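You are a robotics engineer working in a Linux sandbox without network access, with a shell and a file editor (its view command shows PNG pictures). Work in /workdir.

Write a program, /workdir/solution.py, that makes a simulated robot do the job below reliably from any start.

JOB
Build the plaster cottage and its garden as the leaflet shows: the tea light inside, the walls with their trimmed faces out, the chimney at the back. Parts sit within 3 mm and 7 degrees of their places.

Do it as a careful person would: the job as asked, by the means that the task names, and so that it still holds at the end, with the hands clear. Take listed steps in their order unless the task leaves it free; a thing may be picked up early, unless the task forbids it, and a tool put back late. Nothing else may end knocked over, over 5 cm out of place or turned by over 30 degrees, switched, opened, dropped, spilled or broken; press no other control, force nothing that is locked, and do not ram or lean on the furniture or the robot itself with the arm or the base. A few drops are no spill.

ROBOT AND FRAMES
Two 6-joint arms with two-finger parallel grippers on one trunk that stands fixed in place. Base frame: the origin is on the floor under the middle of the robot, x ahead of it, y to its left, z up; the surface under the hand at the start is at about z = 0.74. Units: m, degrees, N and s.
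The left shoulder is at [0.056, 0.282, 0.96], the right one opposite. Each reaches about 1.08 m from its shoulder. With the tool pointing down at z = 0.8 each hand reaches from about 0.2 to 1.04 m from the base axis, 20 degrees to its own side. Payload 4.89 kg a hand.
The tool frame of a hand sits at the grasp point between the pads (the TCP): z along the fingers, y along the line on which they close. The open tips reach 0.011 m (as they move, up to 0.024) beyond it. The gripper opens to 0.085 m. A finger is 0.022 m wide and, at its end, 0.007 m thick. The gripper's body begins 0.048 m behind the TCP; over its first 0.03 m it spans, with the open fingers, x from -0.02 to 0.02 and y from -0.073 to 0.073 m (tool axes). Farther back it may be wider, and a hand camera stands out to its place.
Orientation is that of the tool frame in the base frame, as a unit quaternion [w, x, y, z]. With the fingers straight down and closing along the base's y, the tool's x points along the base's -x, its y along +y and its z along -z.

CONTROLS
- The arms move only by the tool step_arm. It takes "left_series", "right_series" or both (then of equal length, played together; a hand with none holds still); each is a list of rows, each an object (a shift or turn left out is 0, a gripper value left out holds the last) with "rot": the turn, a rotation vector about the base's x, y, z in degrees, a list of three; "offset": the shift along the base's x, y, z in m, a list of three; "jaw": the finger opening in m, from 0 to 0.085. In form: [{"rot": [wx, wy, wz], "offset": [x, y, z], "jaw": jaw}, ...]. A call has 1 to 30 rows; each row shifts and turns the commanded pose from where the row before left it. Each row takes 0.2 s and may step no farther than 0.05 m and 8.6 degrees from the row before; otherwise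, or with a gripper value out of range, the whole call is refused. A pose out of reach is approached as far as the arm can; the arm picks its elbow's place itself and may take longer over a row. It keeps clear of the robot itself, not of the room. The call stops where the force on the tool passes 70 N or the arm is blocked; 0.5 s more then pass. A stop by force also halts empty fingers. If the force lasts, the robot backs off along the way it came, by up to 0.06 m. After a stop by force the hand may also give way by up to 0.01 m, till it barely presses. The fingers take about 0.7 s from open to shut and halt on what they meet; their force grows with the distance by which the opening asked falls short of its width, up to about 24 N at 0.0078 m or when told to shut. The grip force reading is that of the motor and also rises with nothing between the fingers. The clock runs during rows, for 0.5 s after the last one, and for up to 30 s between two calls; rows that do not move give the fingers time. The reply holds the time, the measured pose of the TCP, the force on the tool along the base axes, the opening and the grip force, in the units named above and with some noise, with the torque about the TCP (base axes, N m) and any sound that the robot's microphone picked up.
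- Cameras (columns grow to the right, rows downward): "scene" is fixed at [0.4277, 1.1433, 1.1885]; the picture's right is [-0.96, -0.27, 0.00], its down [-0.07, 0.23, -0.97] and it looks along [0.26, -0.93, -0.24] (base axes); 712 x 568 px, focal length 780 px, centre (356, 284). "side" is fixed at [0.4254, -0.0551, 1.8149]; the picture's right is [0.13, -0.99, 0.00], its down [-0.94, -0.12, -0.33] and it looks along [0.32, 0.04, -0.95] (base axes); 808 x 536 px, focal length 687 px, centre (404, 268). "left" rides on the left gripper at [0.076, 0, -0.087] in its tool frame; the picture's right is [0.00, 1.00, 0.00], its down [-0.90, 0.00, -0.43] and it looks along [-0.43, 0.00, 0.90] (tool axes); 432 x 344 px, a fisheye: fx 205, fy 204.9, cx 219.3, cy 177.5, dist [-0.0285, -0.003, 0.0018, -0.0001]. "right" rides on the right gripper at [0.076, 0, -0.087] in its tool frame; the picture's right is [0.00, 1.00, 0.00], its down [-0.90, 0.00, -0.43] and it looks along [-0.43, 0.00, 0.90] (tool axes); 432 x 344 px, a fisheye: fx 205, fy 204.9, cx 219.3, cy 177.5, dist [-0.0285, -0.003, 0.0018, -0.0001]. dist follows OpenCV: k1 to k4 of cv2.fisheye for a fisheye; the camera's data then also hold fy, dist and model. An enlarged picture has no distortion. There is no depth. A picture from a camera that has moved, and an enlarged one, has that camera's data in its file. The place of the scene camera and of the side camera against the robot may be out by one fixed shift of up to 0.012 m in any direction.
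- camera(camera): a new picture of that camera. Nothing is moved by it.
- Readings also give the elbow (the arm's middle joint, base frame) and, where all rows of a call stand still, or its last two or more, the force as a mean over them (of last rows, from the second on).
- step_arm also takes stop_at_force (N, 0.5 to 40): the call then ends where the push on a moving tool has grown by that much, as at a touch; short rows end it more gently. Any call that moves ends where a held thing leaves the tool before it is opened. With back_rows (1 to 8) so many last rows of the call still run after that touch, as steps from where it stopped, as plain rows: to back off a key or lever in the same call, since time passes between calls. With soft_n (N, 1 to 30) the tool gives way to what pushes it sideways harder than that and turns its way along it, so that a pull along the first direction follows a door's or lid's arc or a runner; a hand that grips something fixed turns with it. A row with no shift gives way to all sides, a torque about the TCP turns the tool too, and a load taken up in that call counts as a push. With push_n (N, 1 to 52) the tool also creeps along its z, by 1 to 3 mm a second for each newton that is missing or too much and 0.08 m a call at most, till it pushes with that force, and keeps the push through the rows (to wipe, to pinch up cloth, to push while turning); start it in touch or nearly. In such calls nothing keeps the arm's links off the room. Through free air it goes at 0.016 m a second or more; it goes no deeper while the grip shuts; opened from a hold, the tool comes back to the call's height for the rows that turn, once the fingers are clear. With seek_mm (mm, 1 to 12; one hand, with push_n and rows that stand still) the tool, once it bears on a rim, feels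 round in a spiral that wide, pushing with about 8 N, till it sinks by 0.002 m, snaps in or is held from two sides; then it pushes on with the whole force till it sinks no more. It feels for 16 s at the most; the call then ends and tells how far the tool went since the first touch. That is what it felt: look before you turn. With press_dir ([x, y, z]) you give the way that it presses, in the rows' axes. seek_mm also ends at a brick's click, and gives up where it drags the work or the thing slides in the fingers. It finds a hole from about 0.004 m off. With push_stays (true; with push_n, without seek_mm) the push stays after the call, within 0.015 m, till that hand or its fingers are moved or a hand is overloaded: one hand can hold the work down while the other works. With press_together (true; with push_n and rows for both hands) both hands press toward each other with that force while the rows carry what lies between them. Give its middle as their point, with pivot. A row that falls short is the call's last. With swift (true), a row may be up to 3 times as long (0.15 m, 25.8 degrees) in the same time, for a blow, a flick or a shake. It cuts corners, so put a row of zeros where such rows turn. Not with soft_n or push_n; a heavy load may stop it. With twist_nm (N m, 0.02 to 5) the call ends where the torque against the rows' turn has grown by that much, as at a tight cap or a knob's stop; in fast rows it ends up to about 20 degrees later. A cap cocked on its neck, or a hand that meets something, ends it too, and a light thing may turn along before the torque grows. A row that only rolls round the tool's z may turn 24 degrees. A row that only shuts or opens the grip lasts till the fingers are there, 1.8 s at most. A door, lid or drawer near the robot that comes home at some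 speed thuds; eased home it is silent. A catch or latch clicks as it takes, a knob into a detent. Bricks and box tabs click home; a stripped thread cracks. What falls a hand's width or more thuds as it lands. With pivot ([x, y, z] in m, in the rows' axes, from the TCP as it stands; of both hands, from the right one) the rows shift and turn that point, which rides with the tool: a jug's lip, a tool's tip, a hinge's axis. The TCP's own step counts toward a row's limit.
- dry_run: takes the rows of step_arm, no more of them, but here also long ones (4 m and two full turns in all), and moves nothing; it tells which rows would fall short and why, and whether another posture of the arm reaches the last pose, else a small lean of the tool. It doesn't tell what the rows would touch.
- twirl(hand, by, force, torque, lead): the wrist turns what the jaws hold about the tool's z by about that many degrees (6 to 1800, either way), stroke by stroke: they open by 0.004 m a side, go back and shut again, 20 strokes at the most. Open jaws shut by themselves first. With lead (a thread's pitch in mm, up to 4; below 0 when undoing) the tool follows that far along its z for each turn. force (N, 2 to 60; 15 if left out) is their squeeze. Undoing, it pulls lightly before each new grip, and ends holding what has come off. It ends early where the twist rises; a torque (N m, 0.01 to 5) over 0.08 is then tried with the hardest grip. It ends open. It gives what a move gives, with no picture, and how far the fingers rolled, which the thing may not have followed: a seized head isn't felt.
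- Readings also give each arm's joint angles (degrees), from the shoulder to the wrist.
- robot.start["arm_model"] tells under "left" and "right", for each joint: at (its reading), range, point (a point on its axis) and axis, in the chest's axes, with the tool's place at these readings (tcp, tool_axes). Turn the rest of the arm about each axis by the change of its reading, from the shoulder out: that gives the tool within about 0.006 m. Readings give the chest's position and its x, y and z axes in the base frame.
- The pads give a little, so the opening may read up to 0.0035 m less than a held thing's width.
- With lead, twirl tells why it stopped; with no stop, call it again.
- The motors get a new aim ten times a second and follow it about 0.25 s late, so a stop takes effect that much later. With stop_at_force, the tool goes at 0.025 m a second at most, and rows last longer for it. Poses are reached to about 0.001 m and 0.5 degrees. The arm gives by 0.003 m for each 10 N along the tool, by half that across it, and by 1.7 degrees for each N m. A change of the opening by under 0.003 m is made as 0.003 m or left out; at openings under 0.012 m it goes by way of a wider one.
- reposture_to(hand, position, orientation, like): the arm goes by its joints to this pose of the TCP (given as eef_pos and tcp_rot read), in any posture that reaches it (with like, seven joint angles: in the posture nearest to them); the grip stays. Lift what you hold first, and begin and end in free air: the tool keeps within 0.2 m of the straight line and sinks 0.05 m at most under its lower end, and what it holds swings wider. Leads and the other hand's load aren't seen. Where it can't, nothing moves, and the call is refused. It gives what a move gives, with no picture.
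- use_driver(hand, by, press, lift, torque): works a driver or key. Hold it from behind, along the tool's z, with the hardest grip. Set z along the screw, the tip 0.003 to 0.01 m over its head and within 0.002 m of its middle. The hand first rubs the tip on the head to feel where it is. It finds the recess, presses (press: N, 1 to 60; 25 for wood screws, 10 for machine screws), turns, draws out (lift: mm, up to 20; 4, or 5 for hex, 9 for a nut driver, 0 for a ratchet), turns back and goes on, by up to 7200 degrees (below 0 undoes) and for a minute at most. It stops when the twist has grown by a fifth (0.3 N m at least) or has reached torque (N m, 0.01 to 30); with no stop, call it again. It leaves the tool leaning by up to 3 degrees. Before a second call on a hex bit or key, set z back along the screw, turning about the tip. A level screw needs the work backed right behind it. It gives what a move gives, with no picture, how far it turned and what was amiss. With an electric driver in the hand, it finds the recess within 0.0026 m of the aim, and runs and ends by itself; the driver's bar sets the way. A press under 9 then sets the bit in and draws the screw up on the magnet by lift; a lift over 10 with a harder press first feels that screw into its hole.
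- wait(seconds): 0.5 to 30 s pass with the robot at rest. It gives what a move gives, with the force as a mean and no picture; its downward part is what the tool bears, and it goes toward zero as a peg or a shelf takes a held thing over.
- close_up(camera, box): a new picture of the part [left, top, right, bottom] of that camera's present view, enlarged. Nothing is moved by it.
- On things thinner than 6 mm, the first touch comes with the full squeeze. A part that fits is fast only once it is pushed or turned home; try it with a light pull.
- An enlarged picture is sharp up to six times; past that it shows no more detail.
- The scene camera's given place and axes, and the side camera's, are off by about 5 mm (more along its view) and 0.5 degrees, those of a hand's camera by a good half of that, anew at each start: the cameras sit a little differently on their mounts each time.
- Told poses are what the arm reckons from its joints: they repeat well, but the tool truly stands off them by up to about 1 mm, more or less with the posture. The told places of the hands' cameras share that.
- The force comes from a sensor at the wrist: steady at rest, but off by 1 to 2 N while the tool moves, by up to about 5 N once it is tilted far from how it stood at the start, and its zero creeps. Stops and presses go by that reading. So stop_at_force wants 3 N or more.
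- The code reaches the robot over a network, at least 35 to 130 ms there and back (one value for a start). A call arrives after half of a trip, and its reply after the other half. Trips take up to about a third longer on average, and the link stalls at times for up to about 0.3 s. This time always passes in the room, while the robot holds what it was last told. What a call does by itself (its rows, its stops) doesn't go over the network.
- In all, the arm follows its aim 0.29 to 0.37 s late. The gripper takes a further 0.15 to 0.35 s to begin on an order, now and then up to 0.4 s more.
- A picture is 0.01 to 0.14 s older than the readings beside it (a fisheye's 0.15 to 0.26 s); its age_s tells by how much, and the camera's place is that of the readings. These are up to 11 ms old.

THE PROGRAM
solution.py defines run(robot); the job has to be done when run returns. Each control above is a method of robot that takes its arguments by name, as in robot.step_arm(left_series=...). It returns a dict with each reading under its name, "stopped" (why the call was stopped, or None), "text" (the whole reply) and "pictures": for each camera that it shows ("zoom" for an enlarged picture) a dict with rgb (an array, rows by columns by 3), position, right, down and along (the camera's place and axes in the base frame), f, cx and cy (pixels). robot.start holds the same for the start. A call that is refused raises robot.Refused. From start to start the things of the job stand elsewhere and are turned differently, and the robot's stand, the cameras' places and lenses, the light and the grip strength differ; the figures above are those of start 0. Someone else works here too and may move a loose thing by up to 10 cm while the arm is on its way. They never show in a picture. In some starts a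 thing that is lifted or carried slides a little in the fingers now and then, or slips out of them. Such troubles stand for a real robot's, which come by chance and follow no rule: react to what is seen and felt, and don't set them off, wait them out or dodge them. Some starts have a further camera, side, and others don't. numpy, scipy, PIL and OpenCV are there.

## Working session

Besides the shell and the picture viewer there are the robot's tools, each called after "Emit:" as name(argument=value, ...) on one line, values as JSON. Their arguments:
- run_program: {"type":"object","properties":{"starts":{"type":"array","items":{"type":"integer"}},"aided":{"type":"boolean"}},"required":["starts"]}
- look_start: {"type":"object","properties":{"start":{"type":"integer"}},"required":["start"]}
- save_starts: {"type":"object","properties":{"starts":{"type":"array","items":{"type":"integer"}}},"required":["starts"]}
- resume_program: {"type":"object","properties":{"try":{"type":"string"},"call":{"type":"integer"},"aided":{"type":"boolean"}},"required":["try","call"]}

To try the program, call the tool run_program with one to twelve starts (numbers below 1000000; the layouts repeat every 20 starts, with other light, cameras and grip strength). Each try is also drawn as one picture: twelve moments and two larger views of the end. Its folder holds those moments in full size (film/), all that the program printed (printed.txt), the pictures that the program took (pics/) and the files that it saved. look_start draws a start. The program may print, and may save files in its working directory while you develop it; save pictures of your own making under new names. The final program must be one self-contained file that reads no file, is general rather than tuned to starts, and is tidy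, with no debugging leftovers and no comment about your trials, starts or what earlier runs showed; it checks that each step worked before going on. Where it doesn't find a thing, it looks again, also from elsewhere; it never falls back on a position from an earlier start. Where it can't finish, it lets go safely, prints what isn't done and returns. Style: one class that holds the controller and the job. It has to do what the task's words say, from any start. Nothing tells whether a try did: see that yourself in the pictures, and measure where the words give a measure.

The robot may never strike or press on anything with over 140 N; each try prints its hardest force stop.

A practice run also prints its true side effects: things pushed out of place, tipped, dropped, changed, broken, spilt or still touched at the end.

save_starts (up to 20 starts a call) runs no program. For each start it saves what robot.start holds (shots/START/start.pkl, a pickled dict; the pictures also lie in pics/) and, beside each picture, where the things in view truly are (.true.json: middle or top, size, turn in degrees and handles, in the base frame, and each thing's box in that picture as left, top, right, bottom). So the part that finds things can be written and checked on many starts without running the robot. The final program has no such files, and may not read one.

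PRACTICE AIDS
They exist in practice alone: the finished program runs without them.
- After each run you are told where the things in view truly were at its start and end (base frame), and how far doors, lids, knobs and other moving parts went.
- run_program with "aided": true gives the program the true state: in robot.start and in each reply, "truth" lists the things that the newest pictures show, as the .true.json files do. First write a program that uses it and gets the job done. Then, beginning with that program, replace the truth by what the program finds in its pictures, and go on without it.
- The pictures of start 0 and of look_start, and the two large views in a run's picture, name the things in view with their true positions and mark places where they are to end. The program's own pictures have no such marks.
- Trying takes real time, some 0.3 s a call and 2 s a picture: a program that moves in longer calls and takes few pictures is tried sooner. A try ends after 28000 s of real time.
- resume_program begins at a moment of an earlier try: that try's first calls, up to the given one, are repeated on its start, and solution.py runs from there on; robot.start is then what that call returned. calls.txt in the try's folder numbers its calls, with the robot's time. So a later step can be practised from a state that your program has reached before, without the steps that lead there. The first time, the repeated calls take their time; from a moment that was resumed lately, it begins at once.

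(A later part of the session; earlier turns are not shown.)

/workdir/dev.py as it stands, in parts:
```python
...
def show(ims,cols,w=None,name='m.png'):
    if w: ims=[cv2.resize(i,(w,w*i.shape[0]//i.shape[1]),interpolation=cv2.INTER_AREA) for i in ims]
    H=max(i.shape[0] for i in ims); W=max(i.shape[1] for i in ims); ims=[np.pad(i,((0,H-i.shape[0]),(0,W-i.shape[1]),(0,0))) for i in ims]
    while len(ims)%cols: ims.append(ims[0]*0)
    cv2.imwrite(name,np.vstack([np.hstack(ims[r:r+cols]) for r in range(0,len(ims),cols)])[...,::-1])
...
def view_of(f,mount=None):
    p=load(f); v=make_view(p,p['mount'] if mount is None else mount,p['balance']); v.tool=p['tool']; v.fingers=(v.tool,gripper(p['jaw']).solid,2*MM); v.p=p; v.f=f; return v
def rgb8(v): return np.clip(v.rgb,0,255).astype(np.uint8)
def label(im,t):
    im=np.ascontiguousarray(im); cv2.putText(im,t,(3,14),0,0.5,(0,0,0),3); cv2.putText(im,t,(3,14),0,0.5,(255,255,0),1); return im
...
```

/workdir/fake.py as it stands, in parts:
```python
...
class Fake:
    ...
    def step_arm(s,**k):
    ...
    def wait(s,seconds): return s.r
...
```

Emit:
run_program(starts=[0,1,2,3,4,5], aided=true)

```text
start 0: the program ran to its end; ended at 689 s after 427 calls; force stops 0; side effects: none; picture: runs/012_start0/film.png
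truly, at the start (base frame, m): garden base middle [0.825, -0.091, 0.748], turned -87.0 degrees; door gable middle [0.822, 0.287, 0.797], turned -61.0 degrees; heart gable middle [0.875, 0.188, 0.797], turned -61.0 degrees; window wall middle [0.765, 0.256, 0.776], turned -61.0 degrees; picket fence middle [0.708, 0.224, 0.768], turned -61.0 degrees; window wall middle [0.818, 0.157, 0.776], turned -61.0 degrees; picket fence middle [0.761, 0.126, 0.768], turned -61.0 degrees; cottage roof middle [0.745, -0.31, 0.78], turned -84.0 degrees; chimney middle [0.971, -0.479, 0.754], turned 64.0 degrees; battery tea light middle [0.667, 0.021, 0.758], turned -141.0 degrees; garden tree middle [0.65, -0.17, 0.772], turned 34.0 degrees; garden tree middle [0.671, -0.455, 0.772], turned -132.0 degrees; toadstool middle [0.626, -0.246, 0.758], turned -36.0 degrees; pond frog middle [0.652, -0.059, 0.746], turned 97.0 degrees; panel rack middle [0.792, 0.206, 0.748], turned -61.0 degrees; gift bow cast middle [0.727, 0.471, 0.746], turned -75.0 degrees
truly, at the end (base frame, m): garden base middle [0.825, -0.091, 0.748], turned -87.0 degrees; door gable middle [0.812, -0.091, 0.797], turned -88.0 degrees; heart gable middle [0.893, -0.088, 0.797], turned 93.0 degrees; window wall middle [0.851, -0.055, 0.776], turned -178.0 degrees; picket fence middle [0.757, -0.147, 0.768], turned -87.0 degrees; window wall middle [0.854, -0.125, 0.776], turned 3.0 degrees; picket fence middle [0.753, -0.043, 0.768], turned -87.0 degrees; cottage roof middle [0.853, -0.09, 0.834], turned -88.0 degrees; chimney middle [0.888, -0.089, 0.878], turned 92.0 degrees; battery tea light middle [0.852, -0.09, 0.765], turned -154.0 degrees; garden tree middle [0.88, -0.175, 0.78], turned 96.0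 degrees; garden tree middle [0.872, -0.003, 0.78], turned -55.0 degrees; toadstool middle [0.799, -0.012, 0.766], turned -124.0 degrees; pond frog middle [0.809, -0.17, 0.758], turned -90.0 degrees
left wall: no clear way for the hand
The cottage and its garden are built.

start 1: the program ran to its end; ended at 348 s after 243 calls; force stops 0; side effects: ct side1 is still touched; picture: runs/012_start1/film.png
truly, at the start (base frame, m): garden base middle [0.868, -0.186, 0.748], turned 96.0 degrees; door gable middle [0.892, 0.119, 0.797], turned -95.0 degrees; heart gable middle [0.882, 0.007, 0.797], turned -95.0 degrees; window wall middle [0.827, 0.124, 0.776], turned -95.0 degrees; picket fence middle [0.762, 0.13, 0.768], turned -95.0 degrees; window wall middle [0.817, 0.013, 0.776], turned -95.0 degrees; picket fence middle [0.752, 0.019, 0.768], turned -95.0 degrees; cottage roof middle [0.876, -0.421, 0.78], turned 4.0 degrees; chimney middle [0.946, -0.525, 0.754], turned -87.0 degrees; battery tea light middle [0.712, -0.134, 0.758], turned -131.0 degrees; garden tree middle [0.734, -0.359, 0.772], turned -173.0 degrees; garden tree middle [0.763, -0.523, 0.772], turned 166.0 degrees; toadstool middle [0.682, -0.063, 0.758], turned -173.0 degrees; pond frog middle [0.725, -0.292, 0.746], turned 75.0 degrees; gift bow cast middle [0.727, 0.371, 0.746], turned -75.0 degrees
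truly, at the end (base frame, m): garden base middle [0.845, -0.187, 0.748], turned 90.0 degrees; door gable middle [0.857, -0.186, 0.798], turned 92.0 degrees; heart gable middle [0.777, -0.187, 0.797], turned -90.0 degrees; window wall middle [0.828, 0.124, 0.776], turned -95.0 degrees; picket fence middle [0.763, 0.13, 0.768], turned -95.0 degrees; window wall middle [0.817, -0.221, 0.781], turned 2.0 degrees; picket fence middle [0.753, 0.018, 0.768], turned -95.0 degrees; cottage roof middle [0.876, -0.421, 0.78], turned 4.0 degrees; chimney middle [0.946, -0.525, 0.754], turned -87.0 degrees; battery tea light middle [0.817, -0.186, 0.766], turned -145.0 degrees; garden tree middle [0.734, -0.359, 0.772], turned -173.0 degrees; garden tree middle [0.763, -0.523, 0.772], turned 166.0 degrees; toadstool middle [0.682, -0.063, 0.758], turned -173.0 degrees; pond frog middle [0.725, -0.292, 0.746], turned 75.0 degrees; panel rack middle [0.824, 0.069, 0.748], turned -95.0 degrees; leaflet middle [1.138, -0.191, 0.873], turned -83.0 degrees
left wall: the wall doesn't go into its place
~~~^^
  File "solution.py", line 1413, in recover
    raise RuntimeError("load")
RuntimeError: load

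start 2: the program ran to its end; ended at 253 s after 177 calls; force stops 0; side effects: ct front broken; picture: runs/012_start2/film.png
truly, at the start (base frame, m): garden base middle [0.756, -0.179, 0.748], turned -76.0 degrees; door gable middle [0.722, 0.157, 0.797], turned -80.0 degrees; heart gable middle [0.741, 0.047, 0.797], turned -80.0 degrees; window wall middle [0.658, 0.146, 0.776], turned -80.0 degrees; picket fence middle [0.594, 0.135, 0.768], turned -80.0 degrees; window wall middle [0.677, 0.036, 0.776], turned -80.0 degrees; picket fence middle [0.613, 0.024, 0.768], turned -80.0 degrees; cottage roof middle [0.687, -0.58, 0.78], turned 108.0 degrees; chimney middle [0.82, -0.482, 0.754], turned 11.0 degrees; battery tea light middle [0.595, -0.108, 0.758], turned -57.0 degrees; garden tree middle [0.886, -0.52, 0.772], turned 89.0 degrees; garden tree middle [0.939, -0.513, 0.772], turned 78.0 degrees; toadstool middle [0.894, -0.449, 0.758], turned -104.0 degrees; pond frog middle [0.598, -0.22, 0.746], turned -32.0 degrees; panel rack middle [0.668, 0.091, 0.748], turned -80.0 degrees; gift bow cast middle [0.677, 0.371, 0.746], turned -75.0 degrees
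truly, at the end (base frame, m): garden base middle [0.755, -0.179, 0.748], turned -76.0 degrees; door gable middle [6.05, -7.6, -59.951], turned -76.0 degrees; heart gable middle [0.822, -0.163, 0.797], turned 103.0 degrees; window wall middle [0.658, 0.146, 0.776], turned -80.0 degrees; picket fence middle [0.594, 0.135, 0.768], turned -80.0 degrees; window wall middle [0.677, 0.036, 0.776], turned -80.0 degrees; picket fence middle [0.613, 0.024, 0.768], turned -80.0 degrees; cottage roof middle [0.687, -0.58, 0.78], turned 108.0 degrees; chimney middle [0.82, -0.482, 0.754], turned 11.0 degrees; battery tea light middle [0.783, -0.173, 0.765], turned -59.0 degrees; garden tree middle [0.886, -0.52, 0.772], turned 89.0 degrees; garden tree middle [0.939, -0.513, 0.772], turned 78.0 degrees; toadstool middle [0.894, -0.449, 0.758], turned -104.0 degrees; pond frog middle [0.598, -0.22, 0.746], turned -32.0 degrees; mini sanding block middle [0.61, 0.59, 0.748], turned -78.0 degrees
front gable: the base isn't where it was
front gable: the base isn't where it was
front gable: the base isn't where it was
front gable: the base isn't where it was
front gable: the base isn't where it was
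front gable: the base isn't where it was
Not done: front gable, left wall, right wall, roof, chimney, left tree, right tree, frog, toadstool, left fence, right fence

start 3: the program ran to its end; ended at 164 s after 125 calls; force stops 0; side effects: ct back broken; picture: runs/012_start3/film.png
truly, at the start (base frame, m): garden base middle [0.764, -0.179, 0.748], turned 89.0 degrees; door gable middle [0.74, 0.182, 0.797], turned -108.0 degrees; heart gable middle [0.706, 0.075, 0.797], turned -108.0 degrees; window wall middle [0.678, 0.202, 0.776], turned -108.0 degrees; picket fence middle [0.616, 0.222, 0.768], turned -108.0 degrees; window wall middle [0.644, 0.096, 0.776], turned -108.0 degrees; picket fence middle [0.582, 0.116, 0.768], turned -108.0 degrees; cottage roof middle [0.778, -0.434, 0.78], turned -62.0 degrees; chimney middle [0.947, -0.576, 0.754], turned 87.0 degrees; battery tea light middle [0.584, -0.174, 0.758], turned 173.0 degrees; garden tree middle [0.584, -0.436, 0.772], turned -5.0 degrees; garden tree middle [0.658, -0.544, 0.772], turned 121.0 degrees; toadstool middle [0.54, -0.38, 0.758], turned -143.0 degrees; pond frog middle [0.626, -0.043, 0.746], turned 62.0 degrees; panel rack middle [0.661, 0.149, 0.748], turned -108.0 degrees; gift bow cast middle [0.627, 0.421, 0.746], turned -75.0 degrees
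truly, at the end (base frame, m): garden base middle [0.764, -0.179, 0.748], turned 89.0 degrees; door gable middle [0.74, 0.182, 0.797], turned -108.0 degrees; heart gable middle [6.0, -8.55, -59.951], turned -108.0 degrees; window wall middle [0.678, 0.202, 0.776], turned -108.0 degrees; picket fence middle [0.616, 0.222, 0.768], turned -108.0 degrees; window wall middle [0.644, 0.096, 0.776], turned -108.0 degrees; picket fence middle [0.582, 0.116, 0.768], turned -108.0 degrees; cottage roof middle [0.778, -0.434, 0.78], turned -62.0 degrees; chimney middle [0.947, -0.576, 0.754], turned 87.0 degrees; battery tea light middle [0.737, -0.178, 0.765], turned 171.0 degrees; garden tree middle [0.584, -0.436, 0.772], turned -5.0 degrees; garden tree middle [0.658, -0.544, 0.772], turned 121.0 degrees; toadstool middle [0.54, -0.38, 0.758], turned -143.0 degrees; pond frog middle [0.626, -0.043, 0.746], turned 62.0 degrees; mini sanding block middle [0.56, 0.64, 0.748], turned -78.0 degrees; gift butterfly cast middle [0.627, 0.51, 0.746], turned -110.0 degrees
tea light: the light isn't where it was
back gable: the base isn't where it was
back gable: the base isn't where it was
back gable: the base isn't where it was
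back gable: the base isn't where it was
back gable: the base isn't where it was
back gable: the base isn't where it was
Not done: back gable, front gable, left wall, right wall, roof, chimney, left tree, right tree, frog, toadstool, left fence, right fence

start 4: the program ran to its end; ended at 201 s after 161 calls; force stops 0; side effects: ct back is still touched; picture: runs/012_start4/film.png
truly, at the start (base frame, m): garden base middle [0.836, -0.141, 0.748], turned -93.0 degrees; door gable middle [0.879, 0.207, 0.797], turned -105.0 degrees; heart gable middle [0.849, 0.099, 0.797], turned -105.0 degrees; window wall middle [0.816, 0.224, 0.776], turned -105.0 degrees; picket fence middle [0.753, 0.242, 0.768], turned -105.0 degrees; window wall middle [0.786, 0.116, 0.776], turned -105.0 degrees; picket fence middle [0.724, 0.134, 0.768], turned -105.0 degrees; cottage roof middle [0.749, -0.543, 0.78], turned 109.0 degrees; chimney middle [0.869, -0.319, 0.754], turned -176.0 degrees; battery tea light middle [0.651, 0.068, 0.758], turned -4.0 degrees; garden tree middle [0.68, -0.043, 0.772], turned -15.0 degrees; garden tree middle [0.811, -0.336, 0.772], turned 23.0 degrees; toadstool middle [0.68, -0.301, 0.758], turned -163.0 degrees; pond frog middle [0.856, -0.403, 0.746], turned 93.0 degrees; panel rack middle [0.801, 0.17, 0.748], turned -105.0 degrees; gift bow cast middle [0.677, 0.421, 0.746], turned -75.0 degrees
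truly, at the end (base frame, m): garden base middle [0.837, -0.141, 0.748], turned -93.0 degrees; door gable middle [0.879, 0.207, 0.797], turned -105.0 degrees; heart gable middle [0.904, -0.147, 0.812], turned 87.0 degrees; window wall middle [0.816, 0.224, 0.776], turned -105.0 degrees; picket fence middle [0.753, 0.241, 0.768], turned -105.0 degrees; window wall middle [0.786, 0.116, 0.776], turned -105.0 degrees; picket fence middle [0.724, 0.133, 0.768], turned -105.0 degrees; cottage roof middle [0.749, -0.543, 0.78], turned 109.0 degrees; chimney middle [0.869, -0.319, 0.754], turned -176.0 degrees; battery tea light middle [0.865, -0.143, 0.766], turned -21.0 degrees; garden tree middle [0.68, -0.043, 0.772], turned -15.0 degrees; garden tree middle [0.811, -0.336, 0.772], turned 23.0 degrees; toadstool middle [0.68, -0.301, 0.758], turned -163.0 degrees; pond frog middle [0.856, -0.403, 0.746], turned 93.0 degrees; leaflet middle [1.051, -0.232, 0.873], turned -88.0 degrees; panel rack middle [0.801, 0.17, 0.748], turned -105.0 degrees
back gable: the heart gable doesn't go into its place
~~~^^
  File "solution.py", line 1413, in recover
    raise RuntimeError("load")
RuntimeError: load

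start 5: the program ran to its end; ended at 261 s after 184 calls; force stops 0; side effects: ct side1 broken; picture: runs/012_start5/film.png
truly, at the start (base frame, m): garden base middle [0.875, -0.189, 0.748], turned -93.0 degrees; door gable middle [0.826, 0.136, 0.797], turned -84.0 degrees; heart gable middle [0.837, 0.025, 0.797], turned -84.0 degrees; window wall middle [0.761, 0.129, 0.776], turned -84.0 degrees; picket fence middle [0.696, 0.123, 0.768], turned -84.0 degrees; window wall middle [0.773, 0.018, 0.776], turned -84.0 degrees; picket fence middle [0.708, 0.011, 0.768], turned -84.0 degrees; cottage roof middle [0.829, -0.416, 0.78], turned 35.0 degrees; chimney middle [1.014, -0.517, 0.754], turned -43.0 degrees; battery tea light middle [0.735, -0.226, 0.758], turned -119.0 degrees; garden tree middle [0.863, -0.618, 0.772], turned -65.0 degrees; garden tree middle [0.613, -0.345, 0.772], turned -149.0 degrees; toadstool middle [0.676, -0.366, 0.758], turned -84.0 degrees; pond frog middle [0.646, -0.453, 0.746], turned 68.0 degrees; panel rack middle [0.767, 0.074, 0.748], turned -84.0 degrees; gift bow cast middle [0.727, 0.371, 0.746], turned -75.0 degrees
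truly, at the end (base frame, m): garden base middle [0.875, -0.189, 0.748], turned -93.0 degrees; door gable middle [0.863, -0.188, 0.798], turned -93.0 degrees; heart gable middle [0.943, -0.194, 0.797], turned 86.0 degrees; window wall middle [0.761, 0.129, 0.776], turned -84.0 degrees; picket fence middle [0.696, 0.123, 0.768], turned -84.0 degrees; window wall middle [6.098, -11.601, -59.972], turned 177.0 degrees; picket fence middle [0.708, 0.011, 0.768], turned -84.0 degrees; cottage roof middle [0.829, -0.416, 0.78], turned 35.0 degrees; chimney middle [1.014, -0.517, 0.754], turned -43.0 degrees; battery tea light middle [0.903, -0.191, 0.765], turned -106.0 degrees; garden tree middle [0.863, -0.618, 0.772], turned -65.0 degrees; garden tree middle [0.613, -0.345, 0.772], turned -149.0 degrees; toadstool middle [0.676, -0.366, 0.758], turned -84.0 degrees; pond frog middle [0.646, -0.453, 0.746], turned 68.0 degrees
left wall: the base isn't where it was
left wall: the base isn't where it was
left wall: the base isn't where it was
left wall: the base isn't where it was
left wall: the base isn't where it was
left wall: the base isn't where it was
Not done: left wall, right wall, roof, chimney, left tree, right tree, frog, toadstool, left fence, right fence
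```

```bash
cd /workdir && for s in 2 3 5; do echo "--- $s"; n=$(grep -n -m1 "RECOVER.*base isn" runs/012_start$s/log.txt | cut -d: -f1); sed -n "$((n-17)),${n}p" runs/012_start$s/log.txt | cut -c1-330; done; grep -h STOP runs/012_start0/log.txt | head -1
```

```text
--- 2
180s c119 r   feel False load [ 0.  -0.4  9.7  0.3 -0.   0.1] [ 0.2 -0.3  0.4]
182s c121 r v31   in hand door gable share 0.63 n 19 [ 0.  0. -0.] gap 10.1 err [ 0.2 -2.7  4.8] yaw -0.2 tilt 0 prior err [ 0.2 -2.7  4.9] yaw -0.2 tilt 0
182s c121 r v31   in hand door gable share 0.89 n 19 [-1.1  3.8  0.2] gap 10.1 err [-0.1 -1.6  1. ] yaw -0.2 tilt 0 prior err [ 0.2 -2.7  4.9] yaw -0.2 tilt 0
182s c121 r v31 confirm base merit 0.97 share 0.99 n 405 d [-0.2  0.7 -0. ] err [-0.6 -0.4  0.1] yaw -0.3 tilt 0
183s c122 r   line 1 [-0.1 -0.  -0.1] [ 0.4 -0.1  0.1] spare 196 elbow 81
185s c123 r   feel False load [ 0.1 -0.3  9.4  0.3 -0.1  0.1] [-0.4  1.   0.4]
187s c125 r v32   in hand door gable share 0.58 n 19 [ 0.  0. -0.] gap 10.1 err [ 0.  -2.5  5.2] yaw -0.2 tilt 0 prior err [ 0.  -2.5  5.2] yaw -0.2 tilt 0
187s c125 r v32   in hand door gable share 0.89 n 19 [-1.1  3.8  0.2] gap 10.1 err [-0.2 -1.4  1.4] yaw -0.2 tilt 0 prior err [ 0.  -2.5  5.2] yaw -0.2 tilt 0
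187s c125 r v32 confirm base merit 0.97 share 0.99 n 402 d [-0. -0. -0.] err [-0.6 -0.5  0.1] yaw -0.4 tilt 0
193s c130 r   TRUE-SLIDE door gable [  5308.4  -7417.5 -60758. ] tilt 0 gap 14.5 z 0.807
196s c133 r   line 8 [-0.1  0.2 -0.4] [-0.1  0.1 -0. ] spare 196 elbow 81
200s c134 r   TRUE-SLIDE door gable [  5308.4  -7417.3 -60743.5] tilt 0 gap 14.5 z 0.792
200s c134 r   feel True load [-1.  -0.2 -0.7 -0.1 -0.  -0. ] [-0.7 -0.5  0.6]
206s c138 r v33 confirm base merit 0.92 share 0.94 n 624 d [-0.3 -0.1  0. ] err [ 0.2 -0.6  0.1] yaw -0.3 tilt 0
206s c138 r v33 confirm door gable merit 0.15 share 0.39 n 408 d [-2.4 -1.8 -1.2] err [-5309.2  7415.7 60748.3] yaw -1.6 tilt 0
209s c140 r v34 confirm base merit 0.94 share 0.95 n 634 d [ 0.3 -0.2 -0. ] err [ 0.4 -0.8  0.1] yaw -0.4 tilt 0
209s c140 r v34 confirm door gable merit 0.24 share 0.49 n 173 d [-2.3 -1.5  1.6] err [-5308.9  7415.8 60748.3] yaw 1.2 tilt 0
209s c140 r RECOVER <run_path>.Setback: the base isn't where it was
--- 3
102s c73 r   TRUE-SLIDE heart gable [  5294.   -8624.8 -60772.3] tilt 1 gap 10.9 z 0.821
105s c74 r   TRUE-SLIDE heart gable [  5303.3  -8373.3 -60865.4] tilt 1 gap 10.9 z 0.914
105s c75 r v25   in hand heart gable share 0.23 n 21 [-0.2 -0.2  0.1] gap 10.9 err [-5303.2  8372.7 60865.5] yaw 16.5 tilt 1 prior err [-5303.2  8372.6 60865.3] yaw 16.5 tilt 1
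105s c75 r v25   in hand heart gable share 0.60 n 21 [-1.7  5.8  9. ] gap 10.9 err [-5303.2  8372.7 60859.7] yaw 16.5 tilt 1 prior err [-5303.2  8372.6 60865.3] yaw 16.5 tilt 1
105s c75 r v25 confirm base merit 1.00 share 1.00 n 583 d [0.2 0.1 0. ] err [1.1 0.4 0.8] yaw -0.6 tilt 0
106s c76 r   TRUE-SLIDE heart gable [  5303.3  -8373.5 -60765. ] tilt 1 gap 10.9 z 0.814
106s c77 r v26   in hand heart gable share 0.33 n 21 [ 0.1  0.1 -0. ] gap 10.9 err [-5303.3  8373.1 60764.7] yaw 16.4 tilt 1 prior err [-5303.3  8373.2 60764.8] yaw 16.4 tilt 1
106s c77 r v26   in hand heart gable share 0.67 n 21 [-3.8  0.4 -7.9] gap 10.9 err [-5303.1  8379.1 60765.5] yaw 16.4 tilt 1 prior err [-5303.3  8373.2 60764.8] yaw 16.4 tilt 1
106s c77 r v26 confirm base merit 0.99 share 1.00 n 444 d [ 0.1 -0.2 -0. ] err [1.2 0.2 0.8] yaw -0.6 tilt 0
108s c78 r   TRUE-SLIDE heart gable [  5303.3  -8373.7 -60759.6] tilt 1 gap 10.9 z 0.809
111s c81 r   line 4 [ 0.3 -0.1 -0.4] [0.3 0.1 0.1] spare 251 elbow 92
114s c82 r   TRUE-SLIDE heart gable [  5302.8  -8373.  -60744.5] tilt 1 gap 10.9 z 0.793
114s c82 r   feel True load [ 0.2 -0.1 -0.3  0.1  0.   0. ] [-0.2 -0.3  0.2]
120s c86 r v27 confirm base merit 0.94 share 0.96 n 740 d [ 0.2 -0.   0.1] err [1.4 0.2 0.8] yaw -0.5 tilt 0
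120s c86 r v27 confirm heart gable merit 0.02 share 0.15 n 364 d [-2.  -3.8  0.4] err [-5304.9  8369.2 60748.9] yaw 16.9 tilt 1
122s c88 r v28 confirm base merit 0.96 share 0.97 n 645 d [-0.3  0.3 -0. ] err [1.2 0.5 0.8] yaw -0.5 tilt 0
122s c88 r v28 confirm heart gable merit 0.13 share 0.26 n 286 d [ 3.7 -2.2 -1.4] err [-5299.5  8371.1 60748.9] yaw 15.1 tilt 1
122s c88 r RECOVER <run_path>.Setback: the base isn't where it was
--- 5
179s c122 r v28 confirm wall merit 0.89 share 0.89 n 221 d [-0.3  0.5 -0. ] err [ 0.3 -0.6 -0. ] yaw -0.3 tilt 0
185s c125 r   feel True  [-0.   0.5 -0.1 -0.   0.1 -0. ] [ 0.5 -0.3 -0.5]
193s c132 r   line 7 [ 0.2 -0.4  0.1] [-0.5 -0.  -0. ] spare 85 elbow 53
200s c135 r   TRUE-SLIDE wall [ 0.3  0.2 -3. ] tilt 1 gap 9.9 z 0.893
200s c136 r v29   in hand wall share 0.58 n 21 [0.3 0.7 0.1] gap 9.9 err [-0.7 -0.2  2.3] yaw -0.3 tilt 1 prior err [-0.4 -0.2  3. ] yaw -0.3 tilt 1
200s c136 r v29   in hand wall share 0.71 n 21 [-0.3  1.1  1.3] gap 9.9 err [-0.3 -0.2  1.9] yaw -0.3 tilt 1 prior err [-0.4 -0.2  3. ] yaw -0.3 tilt 1
200s c136 r v29 confirm base merit 0.99 share 1.00 n 415 d [-0.2  0.1  0. ] err [-0.2 -1.1  0.3] yaw -0.5 tilt 0
202s c138 r v30   in hand wall share 0.53 n 21 [0.4 0.7 0.1] gap 9.9 err [-1.1 -0.1  1.7] yaw -0.3 tilt 1 prior err [-0.7 -0.1  2.4] yaw -0.3 tilt 1
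202s c138 r v30   in hand wall share 0.69 n 21 [-0.2  1.1  1.3] gap 9.9 err [-0.7 -0.1  1.3] yaw -0.3 tilt 1 prior err [-0.7 -0.1  2.4] yaw -0.3 tilt 1
202s c138 r v30 confirm base merit 0.93 share 0.95 n 332 d [-0.4 -0.1  0. ] err [-0.6 -1.2  0.3] yaw -0.5 tilt 0
203s c139 r   line 1 [-0.  -0.  -0.4] [ 0.1 -0.   0.3] spare 29 elbow 31
214s c141 r   TRUE-SLIDE wall [-143.5  286.5    3.6] tilt 0 gap 14.1 z 0.772
214s c141 r   feel True load [-0.  -0.5  0.   0.1 -0.   0.2] [ 0.8  0.2 -0.4]
219s c145 r v31 confirm base merit 0.98 share 0.99 n 316 d [ 0.3 -0.1 -0.1] err [-0.3 -1.3  0.3] yaw -0.6 tilt 0
219s c145 r v31 confirm wall merit 0.14 share 0.28 n 83 d [0.  0.8 0.8] err [ 143.9 -285.4    0.5] yaw -98.8 tilt 0
220s c147 r v32 confirm base merit 0.94 share 0.96 n 333 d [0.9 0.3 0.1] err [ 0.6 -1.   0.3] yaw -0.5 tilt 0
220s c147 r v32 confirm wall merit 0.14 share 0.28 n 81 d [-0.  -0.2  1.5] err [ 144.7 -286.     0.5] yaw -98.0 tilt 0
220s c147 r RECOVER <run_path>.Setback: the base isn't where it was
   STOP 78 stopped in row 11 (right hand): the force on the tool changed by as much as was asked; the commanded pose now lies on the row's line, as far along as the tool got
```

```bash
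cd /workdir && grep -B7 -m1 "TRUE-SLIDE heart" runs/012_start3/log.txt | cut -c1-200; echo; sed -n '/PLAN front/,/^180s/p' runs/012_start2/log.txt | cut -c1-200; echo; grep -h "TRUE-SLIDE\|SOUND" runs/012_start[0145]/log.txt | cut -c1-200; sed -n 60,76p runs/012_start3/calls.txt | tr '\n' ';'; echo;  sed -n 124,134p runs/012_start2/calls.txt | tr '\n' ';'
```

```text
88s c65 r v23 confirm light merit 0.65 share 0.81 n 144 d [-0.2 -0.2  0. ] err [ 0.7 -0.1  0.3] yaw -0.0 tilt 0
88s c65 r misfit 0.10 [ -0.2   0.2   0.    0.    0.  -90. ]
88s c65 r == PLAN back gable right  cost 0.4 [ 0.  -0.  76.5 -0.  -0.  -0. ] at [ 707.6   75.5 -107. ]
91s c67 r v24 confirm rack merit 0.95 share 1.00 n 225 d [ 1.2 -0.5 -0.4] err [ 1.4 -0.4  1.4] yaw 0.0 tilt 0
91s c67 r v24 confirm heart gable merit 0.46 share 0.92 n 347 d [-2.1  0.2 -0.5] err [ 0.2 -0.1  1.6] yaw 0.2 tilt 0
98s c70 r   feel True  [-0.2 -0.  -0.5  0.1 -0.  -0.3] [-0.5  0.1 -0.3]
99s c71 r   line 1 [ 0.   0.1 -0.7] [-0.1  0.3  0.2] spare 104 elbow 59
102s c73 r   TRUE-SLIDE heart gable [  5294.   -8624.8 -60772.3] tilt 1 gap 10.9 z 0.821

132s c86 r == PLAN front gable right  cost 0.7 [ 0.  -0.  76.5 -0.  -0.  -0. ] at [722.  156.5 -79.9]
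135s c88 r v25 confirm rack merit 1.00 share 1.00 n 188 d [-0.2 -0.3  0.2] err [-0.5 -1.2 -0.5] yaw -0.1 tilt 0
135s c88 r v25 confirm door gable merit 0.89 share 0.96 n 440 d [ 0.8 -0.2 -0.7] err [ 0.3 -0.8 -0.3] yaw -0.4 tilt 0
144s c91 r   feel True  [ 0.4 -0.2 -0.3 -0.1  0.1 -0.2] [-0.1 -0.5  0.3]
148s c95 r   line 4 [ 0.2  0.3 -0.4] [-0.1 -0.2  0.1] spare 43 elbow 37
155s c99 r v26   in hand door gable share 0.02 n 19 [-0. -0. -0.] gap 10.1 err [-0.2 -2.6 -1.1] yaw -0.3 tilt 1 prior err [-0.2 -2.6 -1.1] yaw -0.3 tilt 1
155s c99 r v26   in hand door gable share 0.73 n 19 [-1.   0.6  5.7] gap 10.1 err [-0.2 -2.6 -1.7] yaw -0.3 tilt 1 prior err [-0.2 -2.6 -1.1] yaw -0.3 tilt 1
155s c99 r v26 confirm base merit 1.00 share 1.00 n 490 d [0.4 0.4 0. ] err [ 0.  -0.7  0.1] yaw -0.3 tilt 0
157s c100 r   TRUE-SLIDE door gable [-0.6  2.1  1.6] tilt 5 gap 10.1 z 0.813
157s c101 r v27   in hand door gable share 0.53 n 19 [-0.  0.  0.] gap 10.1 err [-0.5 -3.2 -1.8] yaw -0.2 tilt 5 prior err [-0.5 -3.2 -1.8] yaw -0.2 tilt 5
157s c101 r v27   in hand door gable share 0.89 n 19 [ 0.7 -6.4 -5.8] gap 10.1 err [-0.4 -3.5  4.6] yaw -0.2 tilt 5 prior err [-0.5 -3.2 -1.8] yaw -0.2 tilt 5
157s c101 r v27 confirm base merit 0.98 share 1.00 n 430 d [-0.3 -0.5  0. ] err [-0.3 -1.2  0.1] yaw -0.3 tilt 0
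158s c102 r   TRUE-SLIDE door gable [ 0.3  1.  -5.1] tilt 1 gap 10.1 z 0.809
158s c102 r   line 1 [0.1 0.2 0.8] [-0.  -0.1 -0.1] spare 196 elbow 81
160s c103 r   feel False load [ 0.1  0.1  9.4  0.   0.2 -0.1] [ 0.6 -0.4  0.8]
162s c105 r v28   in hand door gable share 0.58 n 19 [ 0.  0. -0.] gap 10.1 err [-0.4 -2.1  5.1] yaw -0.2 tilt 0 prior err [-0.4 -2.1  5.1] yaw -0.2 tilt 0
162s c105 r v28   in hand door gable share 0.84 n 19 [-1.1  3.8  0.3] gap 10.1 err [-0.6 -1.1  1.3] yaw -0.2 tilt 0 prior err [-0.4 -2.1  5.1] yaw -0.2 tilt 0
162s c105 r v28 confirm base merit 0.97 share 1.00 n 407 d [-0.2  0.1  0. ] err [-0.4 -1.1  0.1] yaw -0.3 tilt 0
163s c106 r   line 1 [-0.1 -0.   0.9] [ 0.   0.  -0.1] spare 196 elbow 81
166s c107 r   feel False load [ 0.5 -0.   9.4  0.1  0.1 -0.1] [-0.4  0.5  0.8]
167s c109 r v29   in hand door gable share 0.58 n 19 [ 0.  0. -0.] gap 10.1 err [-0.5 -2.2  5. ] yaw -0.2 tilt 0 prior err [-0.5 -2.2  5.1] yaw -0.2 tilt 0
167s c109 r v29   in hand door gable share 0.89 n 19 [-1.1  3.8  0.3] gap 10.1 err [-0.7 -1.2  1.2] yaw -0.2 tilt 0 prior err [-0.5 -2.2  5.1] yaw -0.2 tilt 0
167s c109 r v29 confirm base merit 0.97 share 0.99 n 403 d [-0.1  0.   0. ] err [-0.5 -1.1  0.1] yaw -0.3 tilt 0
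168s c110 r   line 1 [ 0.2 -0.1 -0.1] [0.  0.  0.1] spare 196 elbow 81
170s c111 r   feel False load [ 0.4 -0.1  9.6  0.1  0.1 -0.1] [1.  0.6 1. ]
172s c113 r v30   in hand door gable share 0.59 n 19 [ 0. -0. -0.] gap 10.1 err [-0.2 -2.2  4.8] yaw -0.2 tilt 0 prior err [-0.2 -2.2  4.8] yaw -0.2 tilt 0
172s c113 r v30   in hand door gable share 0.84 n 19 [-1.1  3.9  0.3] gap 10.1 err [-0.5 -1.1  0.8] yaw -0.2 tilt 0 prior err [-0.2 -2.2  4.8] yaw -0.2 tilt 0
172s c113 r v30 confirm base merit 0.98 share 1.00 n 390 d [ 0.2 -0.1 -0.1] err [-0.3 -1.2  0.1] yaw -0.3 tilt 0
178s c118 r   line 5 [-0.   0.  -0.3] [ 0.1 -0.2 -0. ] spare 197 elbow 81
180s c119 r   feel False load [ 0.  -0.4  9.7  0.3 -0.   0.1] [ 0.2 -0.3  0.4]
212s c143 r == PLAN front gable right  cost 0.6 [ -0.    0.   76.5  -0.    0.  180. ] at [ 743.  -183.5  -76.4]
214s c145 r v36 confirm base merit 0.93 share 0.95 n 612 d [0.5 1.2 0.1] err [ 0.5 -0.4  0.1] yaw -0.3 tilt 0
214s c145 r v36 confirm door gable merit 0.19 share 0.38 n 407 d [-2.7 -1.4 -1. ] err [-5309.3  7416.2 60748.3] yaw -1.3 tilt 0
216s c147 r v37 confirm base merit 0.93 share 0.94 n 656 d [-0.6 -0.2  0. ] err [-0.1 -0.6  0.1] yaw -0.3 tilt 0
216s c147 r v37 confirm door gable merit 0.25 share 0.51 n 173 d [-2.1 -1.5 -3.4] err [-5309.2  7415.9 60748.3] yaw -3.8 tilt 0
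216s c147 r RECOVER <run_path>.Setback: the base isn't where it was
220s c150 r v38 sighting base 0.81 err [ 0.  -1.5  0.1] yaw -0.4 tilt 0
220s c150 r == PLAN front gable right  cost 0.6 [ -0.    0.   76.5  -0.    0.  180. ] at [ 743.  -183.4  -76.4]
222s c152 r v39 confirm base merit 0.93 share 0.94 n 611 d [0.3 0.8 0.1] err [ 0.3 -0.7  0.1] yaw -0.3 tilt 0
222s c152 r v39 confirm door gable merit 0.16 share 0.41 n 408 d [-2.3 -2.6 -1.7] err [-5309.1  7414.8 60748.3] yaw -2.1 tilt 0
224s c154 r v40 confirm base merit 0.93 share 0.94 n 651 d [-0.1  0.   0. ] err [ 0.2 -0.7  0.1] yaw -0.3 tilt 0
224s c154 r v40 confirm door gable merit 0.24 share 0.48 n 173 d [-2.2 -1.6 -3.4] err [-5309.1  7415.8 60748.3] yaw -3.7 tilt 0
224s c154 r RECOVER <run_path>.Setback: the base isn't where it was
228s c157 r v41 sighting base 0.81 err [ 0.4 -1.3  0.1] yaw -0.4 tilt 0
228s c157 r == PLAN front gable right  cost 0.6 [ -0.    0.   76.5  -0.    0.  180. ] at [ 743.3 -183.2  -76.4]
230s c159 r v42 confirm base merit 0.93 share 0.94 n 612 d [-0.   0.8  0.1] err [ 0.4 -0.5  0.1] yaw -0.3 tilt 0
230s c159 r v42 confirm door gable merit 0.17 share 0.40 n 406 d [-2.3 -2.4 -1.4] err [-5308.9  7415.2 60748.3] yaw -1.8 tilt 0
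232s c161 r v43 confirm base merit 0.94 share 0.95 n 649 d [-0.1  0.   0. ] err [ 0.3 -0.4  0.1] yaw -0.3 tilt 0
232s c161 r v43 confirm door gable merit 0.24 share 0.47 n 173 d [-2.2 -1.8 -3.5] err [-5308.9  7415.8 60748.3] yaw -3.9 tilt 0
232s c161 r RECOVER <run_path>.Setback: the base isn't where it was
236s c164 r v44 sighting base 0.80 err [ 0.1 -1.1  0.1] yaw -0.4 tilt 0
236s c164 r == PLAN front gable right  cost 0.6 [ -0.    0.   76.5  -0.    0.  180. ] at [ 743.  -183.   -76.4]
238s c166 r v45 confirm base merit 0.93 share 0.94 n 609 d [0.2 0.5 0.1] err [ 0.3 -0.6  0.1] yaw -0.3 tilt 0
238s c166 r v45 confirm door gable merit 0.20 share 0.41 n 408 d [-2.6 -1.3 -1.1] err [-5309.4  7416.2 60748.3] yaw -1.4 tilt 0
240s c168 r v46 confirm base merit 0.93 share 0.94 n 652 d [-0.1  0.1  0. ] err [ 0.1 -0.5  0.1] yaw -0.3 tilt 0
240s c168 r v46 confirm door gable merit 0.25 share 0.49 n 173 d [-2.2 -1.5 -3.5] err [-5309.1  7416.  60748.3] yaw -3.8 tilt 0
240s c168 r RECOVER <run_path>.Setback: the base isn't where it was
244s c171 r v47 sighting base 0.80 err [ 0.2 -1.4  0.1] yaw -0.4 tilt 0
244s c171 r == PLAN front gable right  cost 0.6 [ -0.    0.   76.5  -0.    0.  180. ] at [ 743.1 -183.3  -76.4]
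246s c173 r v48 confirm base merit 0.93 share 0.94 n 612 d [0.1 1.1 0. ] err [ 0.3 -0.3  0.1] yaw -0.3 tilt 0
246s c173 r v48 confirm door gable merit 0.13 share 0.39 n 407 d [-2.4 -2.3 -1.4] err [-5309.1  7415.5 60748.3] yaw -1.7 tilt 0
248s c175 r v49 confirm base merit 0.93 share 0.94 n 644 d [ 0.  -0.1  0. ] err [ 0.3 -0.4  0.1] yaw -0.3 tilt 0
248s c175 r v49 confirm door gable merit 0.25 share 0.50 n 173 d [-2.2 -1.8 -3.5] err [-5308.9  7415.9 60748.3] yaw -3.9 tilt 0
248s c175 r RECOVER <run_path>.Setback: the base isn't where it was
253s c177 r END

123s c80 r   TRUE-SLIDE heart gable [-0.8 -0.1  2.7] tilt 0 gap 9.9 z 0.808
155s c98 r   TRUE-SLIDE door gable [-0.6 -0.2  2.6] tilt 0 gap 9.9 z 0.817
161s c99 r   TRUE-SLIDE door gable [-0.2  2.6  2.4] tilt 0 gap 9.9 z 0.914
163s c101 r   TRUE-SLIDE door gable [-0.3  1.7 -0.2] tilt 0 gap 9.9 z 0.813
199s c124 r   TRUE-SLIDE wall [-1.   0.4  2.6] tilt 0 gap 9.9 z 0.796
206s c127 r   TRUE-SLIDE wall [ 0.1  1.1 -3. ] tilt 6 gap 9.9 z 0.844
229s c141 r   TRUE-SLIDE wall [ -4.1   0.5 -10.3] tilt 9 gap 9.9 z 0.792
74s c50 r   TRUE-SLIDE light [ 0.1  0.4 -3. ] tilt 0 gap 34.9 z 0.882
200s c135 r   TRUE-SLIDE wall [ 0.3  0.2 -3. ] tilt 1 gap 9.9 z 0.893
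214s c141 r   TRUE-SLIDE wall [-143.5  286.5    3.6] tilt 0 gap 14.1 z 0.772
60 81.8 s step_arm;61 84.4 s step_arm;62 85.7 s step_arm;63 87.0 s step_arm;64 88.5 s step_arm;65 88.5 s close_up;66 90.8 s step_arm;67 90.9 s close_up;68 92.9 s step_arm;69 94.0 s step_arm;70 98.1 s step_arm;71 99.2 s step_arm;72 100.4 s step_arm;73 101.7 s step_arm;74 104.6 s step_arm;75 104.7 s close_up;76 106.5 s step_arm;
124 186.7 s step_arm;125 186.8 s close_up;126 188.1 s step_arm;127 189.3 s step_arm;128 190.5 s step_arm;129 191.7 s step_arm;130 192.9 s step_arm;131 194.1 s step_arm;132 195.3 s step_arm;133 196.4 s step_arm;134 199.5 s step_arm;
```

```bash
cd /workdir && cat > t20.py <<'E'
from dev import *
ims=[]
for s,ns in ((2,(32,33,34)),(3,(24,25,26)),(5,(30,31,32))):
  for n in ns:
    v=view_of(f'runs/012_start{s}/v{n:03d}.pkl'); ims.append(label(cv2.resize(rgb8(v),(400,400)),f"s{s} v{n}"))
show(ims,3)
E
python3 t20.py
```

```text
(no output)
```

View /workdir/m.png

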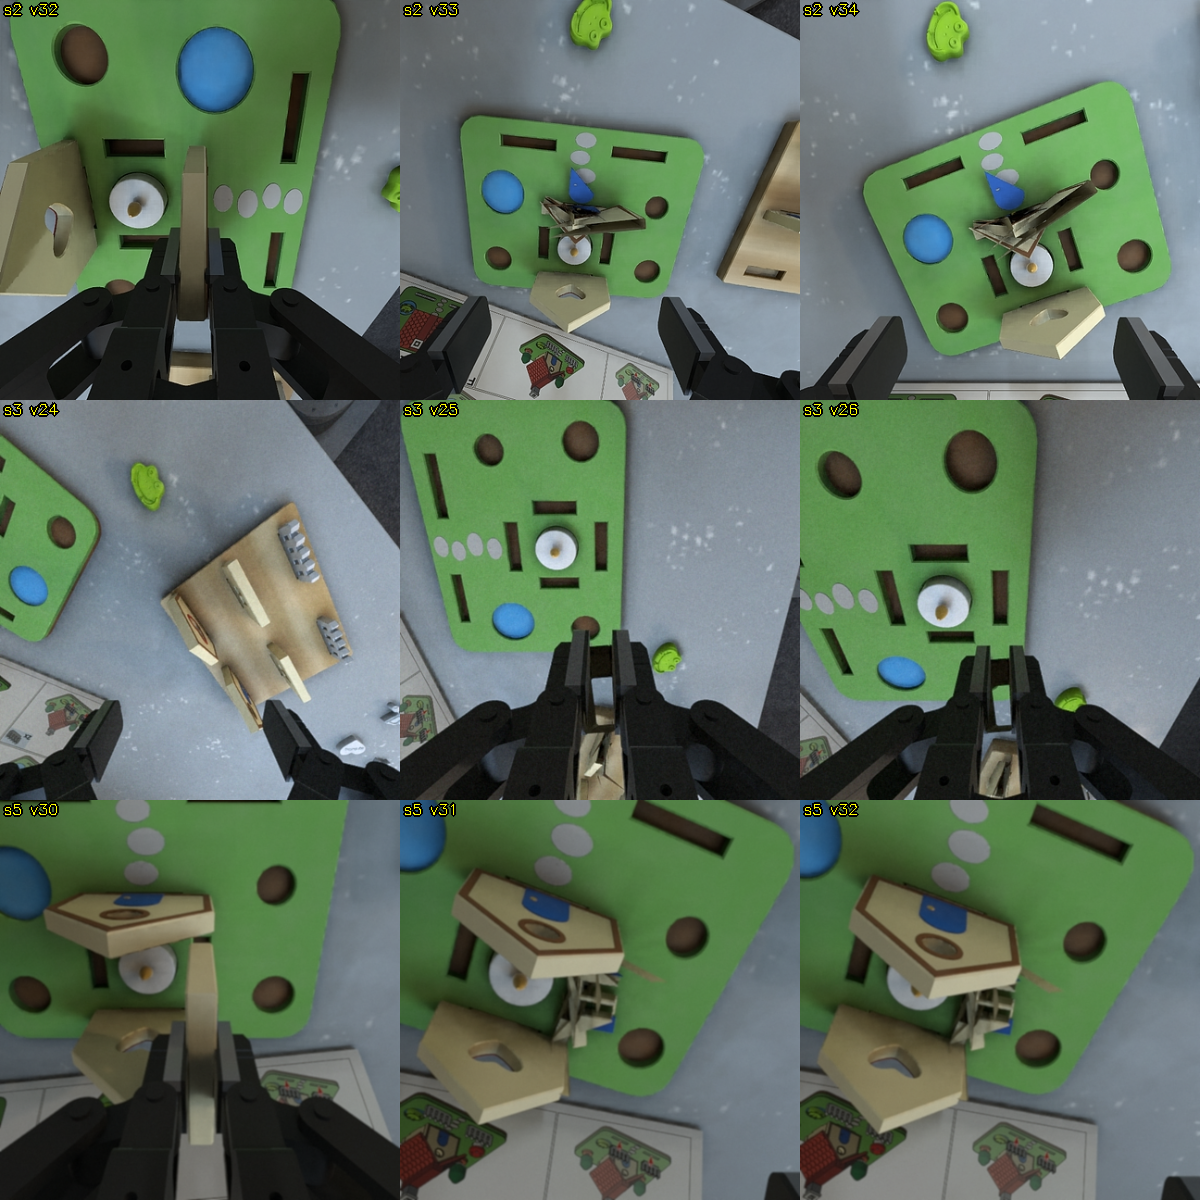

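```bash
cd /workdir && cat > solution.py <<'E'
import numpy as np
def run(robot):
    def show(tag,o):
        t=[x for x in o.get('truth') or [] if x['name']=='heart gable']
        print(tag,round(o['t'],1),np.round(o['right_force'],1),np.round(o['right_torque'],2),o['right_gripper_width'],o['right_grip_force'],o['right_eef_pos'],t and (t[0]['centre'],t[0]['tilt']),o.get('stopped'))
    show('start',robot.start)
    o=robot.step_arm(right_series=[{'jaw':0.0}]); show('shut',o); print(o['text'][:900])
    o=robot.wait(seconds=1); show('wait',o)
    for k in range(3):
        o=robot.step_arm(right_series=[{'offset':[0,0,0.004]}]); show('up',o)
    print(o['text'][:900])
E
```

```text
(no output)
```

Emit:
resume_program(try="012_start3", call=71, aided=true)

```text
start 3: the program ran to its end; ended at 105 s after 5 calls; force stops 0; side effects: ct back broken; bit~0/0 is still touched; picture: runs/013_start3/film.png
truly, at the start (base frame, m): garden base middle [0.764, -0.179, 0.748], turned 89.0 degrees; door gable middle [0.74, 0.182, 0.797], turned -108.0 degrees; heart gable middle [0.706, 0.075, 0.797], turned -108.0 degrees; window wall middle [0.678, 0.202, 0.776], turned -108.0 degrees; picket fence middle [0.616, 0.222, 0.768], turned -108.0 degrees; window wall middle [0.644, 0.096, 0.776], turned -108.0 degrees; picket fence middle [0.582, 0.116, 0.768], turned -108.0 degrees; cottage roof middle [0.778, -0.434, 0.78], turned -62.0 degrees; chimney middle [0.947, -0.576, 0.754], turned 87.0 degrees; battery tea light middle [0.584, -0.174, 0.758], turned 173.0 degrees; garden tree middle [0.584, -0.436, 0.772], turned -5.0 degrees; garden tree middle [0.658, -0.544, 0.772], turned 121.0 degrees; toadstool middle [0.54, -0.38, 0.758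], turned -143.0 degrees; pond frog middle [0.626, -0.043, 0.746], turned 62.0 degrees; panel rack middle [0.661, 0.149, 0.748], turned -108.0 degrees; gift bow cast middle [0.627, 0.421, 0.746], turned -75.0 degrees
truly, at the end (base frame, m): garden base middle [0.764, -0.179, 0.748], turned 89.0 degrees; door gable middle [0.74, 0.182, 0.797], turned -108.0 degrees; heart gable middle [6.0, -8.55, -59.951], turned -108.0 degrees; window wall middle [0.678, 0.202, 0.776], turned -108.0 degrees; picket fence middle [0.616, 0.222, 0.768], turned -108.0 degrees; window wall middle [0.644, 0.096, 0.776], turned -108.0 degrees; picket fence middle [0.582, 0.116, 0.768], turned -108.0 degrees; cottage roof middle [0.778, -0.434, 0.78], turned -62.0 degrees; chimney middle [0.947, -0.576, 0.754], turned 87.0 degrees; battery tea light middle [0.736, -0.178, 0.766], turned 172.0 degrees; garden tree middle [0.584, -0.436, 0.772], turned -5.0 degrees; garden tree middle [0.658, -0.544, 0.772], turned 121.0 degrees; toadstool middle [0.54, -0.38, 0.758], turned -143.0 degrees; pond frog middle [0.626, -0.043, 0.746], turned 62.0 degrees; panel rack middle [0.661, 0.149, 0.748], turned -108.0 degrees; leaflet middle [1.01, -0.125, 0.873], turned -81.0 degrees
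start 99.2 [-0.5  0.3  0.1] [-0.05 -0.07  0.01] 0.0189 0.1 [0.7062, 0.075, 0.8252] ([0.706, 0.075, 0.797], 0) None
shut 100.4 [-0.4  0.5  0.2] [-0.07 -0.06  0.02] 0.0109 40.9 [0.7062, 0.075, 0.8251] ([6.0, -8.55, -59.951], 1) None
t: 100.4
left_eef_pos: [0.3294, 0.4795, 1.0505]
left_tcp_rot: [0.0, 0.001, 1.0, -0.001]
left_force: [-0.6, -0.3, 0.0]
left_mean force: [-0.49, -0.25, -0.11]
left_torque: [0.05, -0.08, -0.01]
left_gripper_width: 0.0851
left_grip_force: 0.0
left_joint angles: [-41.6, -36.1, 0.0, 127.7, 91.5, 89.9, -41.7]
left_elbow: [-0.123, 0.249, 1.3029]
right_eef_pos: [0.7062, 0.075, 0.8251]
right_tcp_rot: [-0.003, -0.59, 0.807, 0.001]
right_force: [-0.4, 0.5, 0.2]
right_mean force: [-0.47, 0.39, 0.14]
right_torque: [-0.07, -0.06, 0.02]
right_gripper_width: 0.0109
right_grip_force: 40.9
right_joint angles: [28.0, 53.3, 0.0, 58.7, 111.6, 89.9, -44.3]
right_elbow: [0.358, -0.2539, 1.214]
right joints allow a turn about the tool's z of: [220.0, -130.0]
chest position: [-0.0, 0.0, 0.9602]
chest axes: [[1.0, 0.0, 0.0], [0.0, 1.0, 0.0], [0.0, 0.0, 1.0]]
heard: crash
wait 102.0 [-0.5  0.3  0. ] [-0.03 -0.07  0.01] 0.0109 40.7 [0.7062, 0.075, 0.8251] ([6.0, -8.55, -59.951], 1) None
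up 102.9 [-0.2  0.1 -0.3] [ 0.   -0.03  0.  ] 0.0109 41.6 [0.7063, 0.075, 0.8294] ([6.0, -8.55, -59.951], 1) None
up 103.8 [-0.1 -0.3  0.3] [ 0.03 -0.02 -0.01] 0.0109 40.4 [0.7061, 0.0752, 0.8334] ([6.0, -8.55, -59.951], 1) None
up 104.7 [ 0.  -0.2 -0.5] [ 0.03  0.01 -0.01] 0.0109 41.0 [0.7062, 0.075, 0.8374] ([6.0, -8.55, -59.951], 1) None
t: 104.7
left_eef_pos: [0.3294, 0.4795, 1.0504]
left_tcp_rot: [0.0, 0.001, 1.0, -0.001]
left_force: [-0.7, -0.2, 0.0]
left_torque: [0.03, -0.11, -0.01]
left_gripper_width: 0.0851
left_grip_force: 0.1
left_joint angles: [-41.6, -36.1, 0.0, 127.7, 91.5, 89.9, -41.7]
left_elbow: [-0.123, 0.249, 1.3029]
right_eef_pos: [0.7062, 0.075, 0.8374]
right_tcp_rot: [-0.003, -0.59, 0.807, 0.001]
right_force: [0.0, -0.2, -0.5]
right_torque: [0.03, 0.01, -0.01]
right_gripper_width: 0.0109
right_grip_force: 41.0
right_joint angles: [28.0, 52.6, 0.0, 58.1, 110.4, 89.9, -44.4]
right_elbow: [0.3549, -0.2561, 1.218]
right joints allow a turn about the tool's z of: [220.0, -130.0]
chest position: [-0.0, 0.0, 0.9602]
chest axes: [[1.0, 0.0, 0.0], [0.0, 1.0, 0.0], [0.0, 0.0, 1.0]]
```

```bash
cd /workdir && cat > solution.py <<'E'
import numpy as np
def run(robot):
    def show(tag,o):
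        t=[x for x in o.get('truth') or [] if x['name']=='heart gable']
        print(tag,round(o['t'],1),np.round(o['right_force'],1),o['right_gripper_width'],o['right_grip_force'],t and (t[0]['centre'][2]),o.get('stopped') or '', 'heard' in o['text'] and o['text'].splitlines()[-1] or '')
        return 'crash' in o['text']
    print([k for k in robot.start.keys() if 'left' not in k and 'right' not in k])
    for j in (11,10.3,10,9.7,9.4,9,8.5,8,7,6,5,4,3,2,0):
        o=robot.step_arm(right_series=[{'jaw':j/1000}]); 
        if show(j,o): print(o.keys()); break
        o=robot.step_arm(right_series=[{'jaw':0.019}])
E
```

```text
(no output)
```

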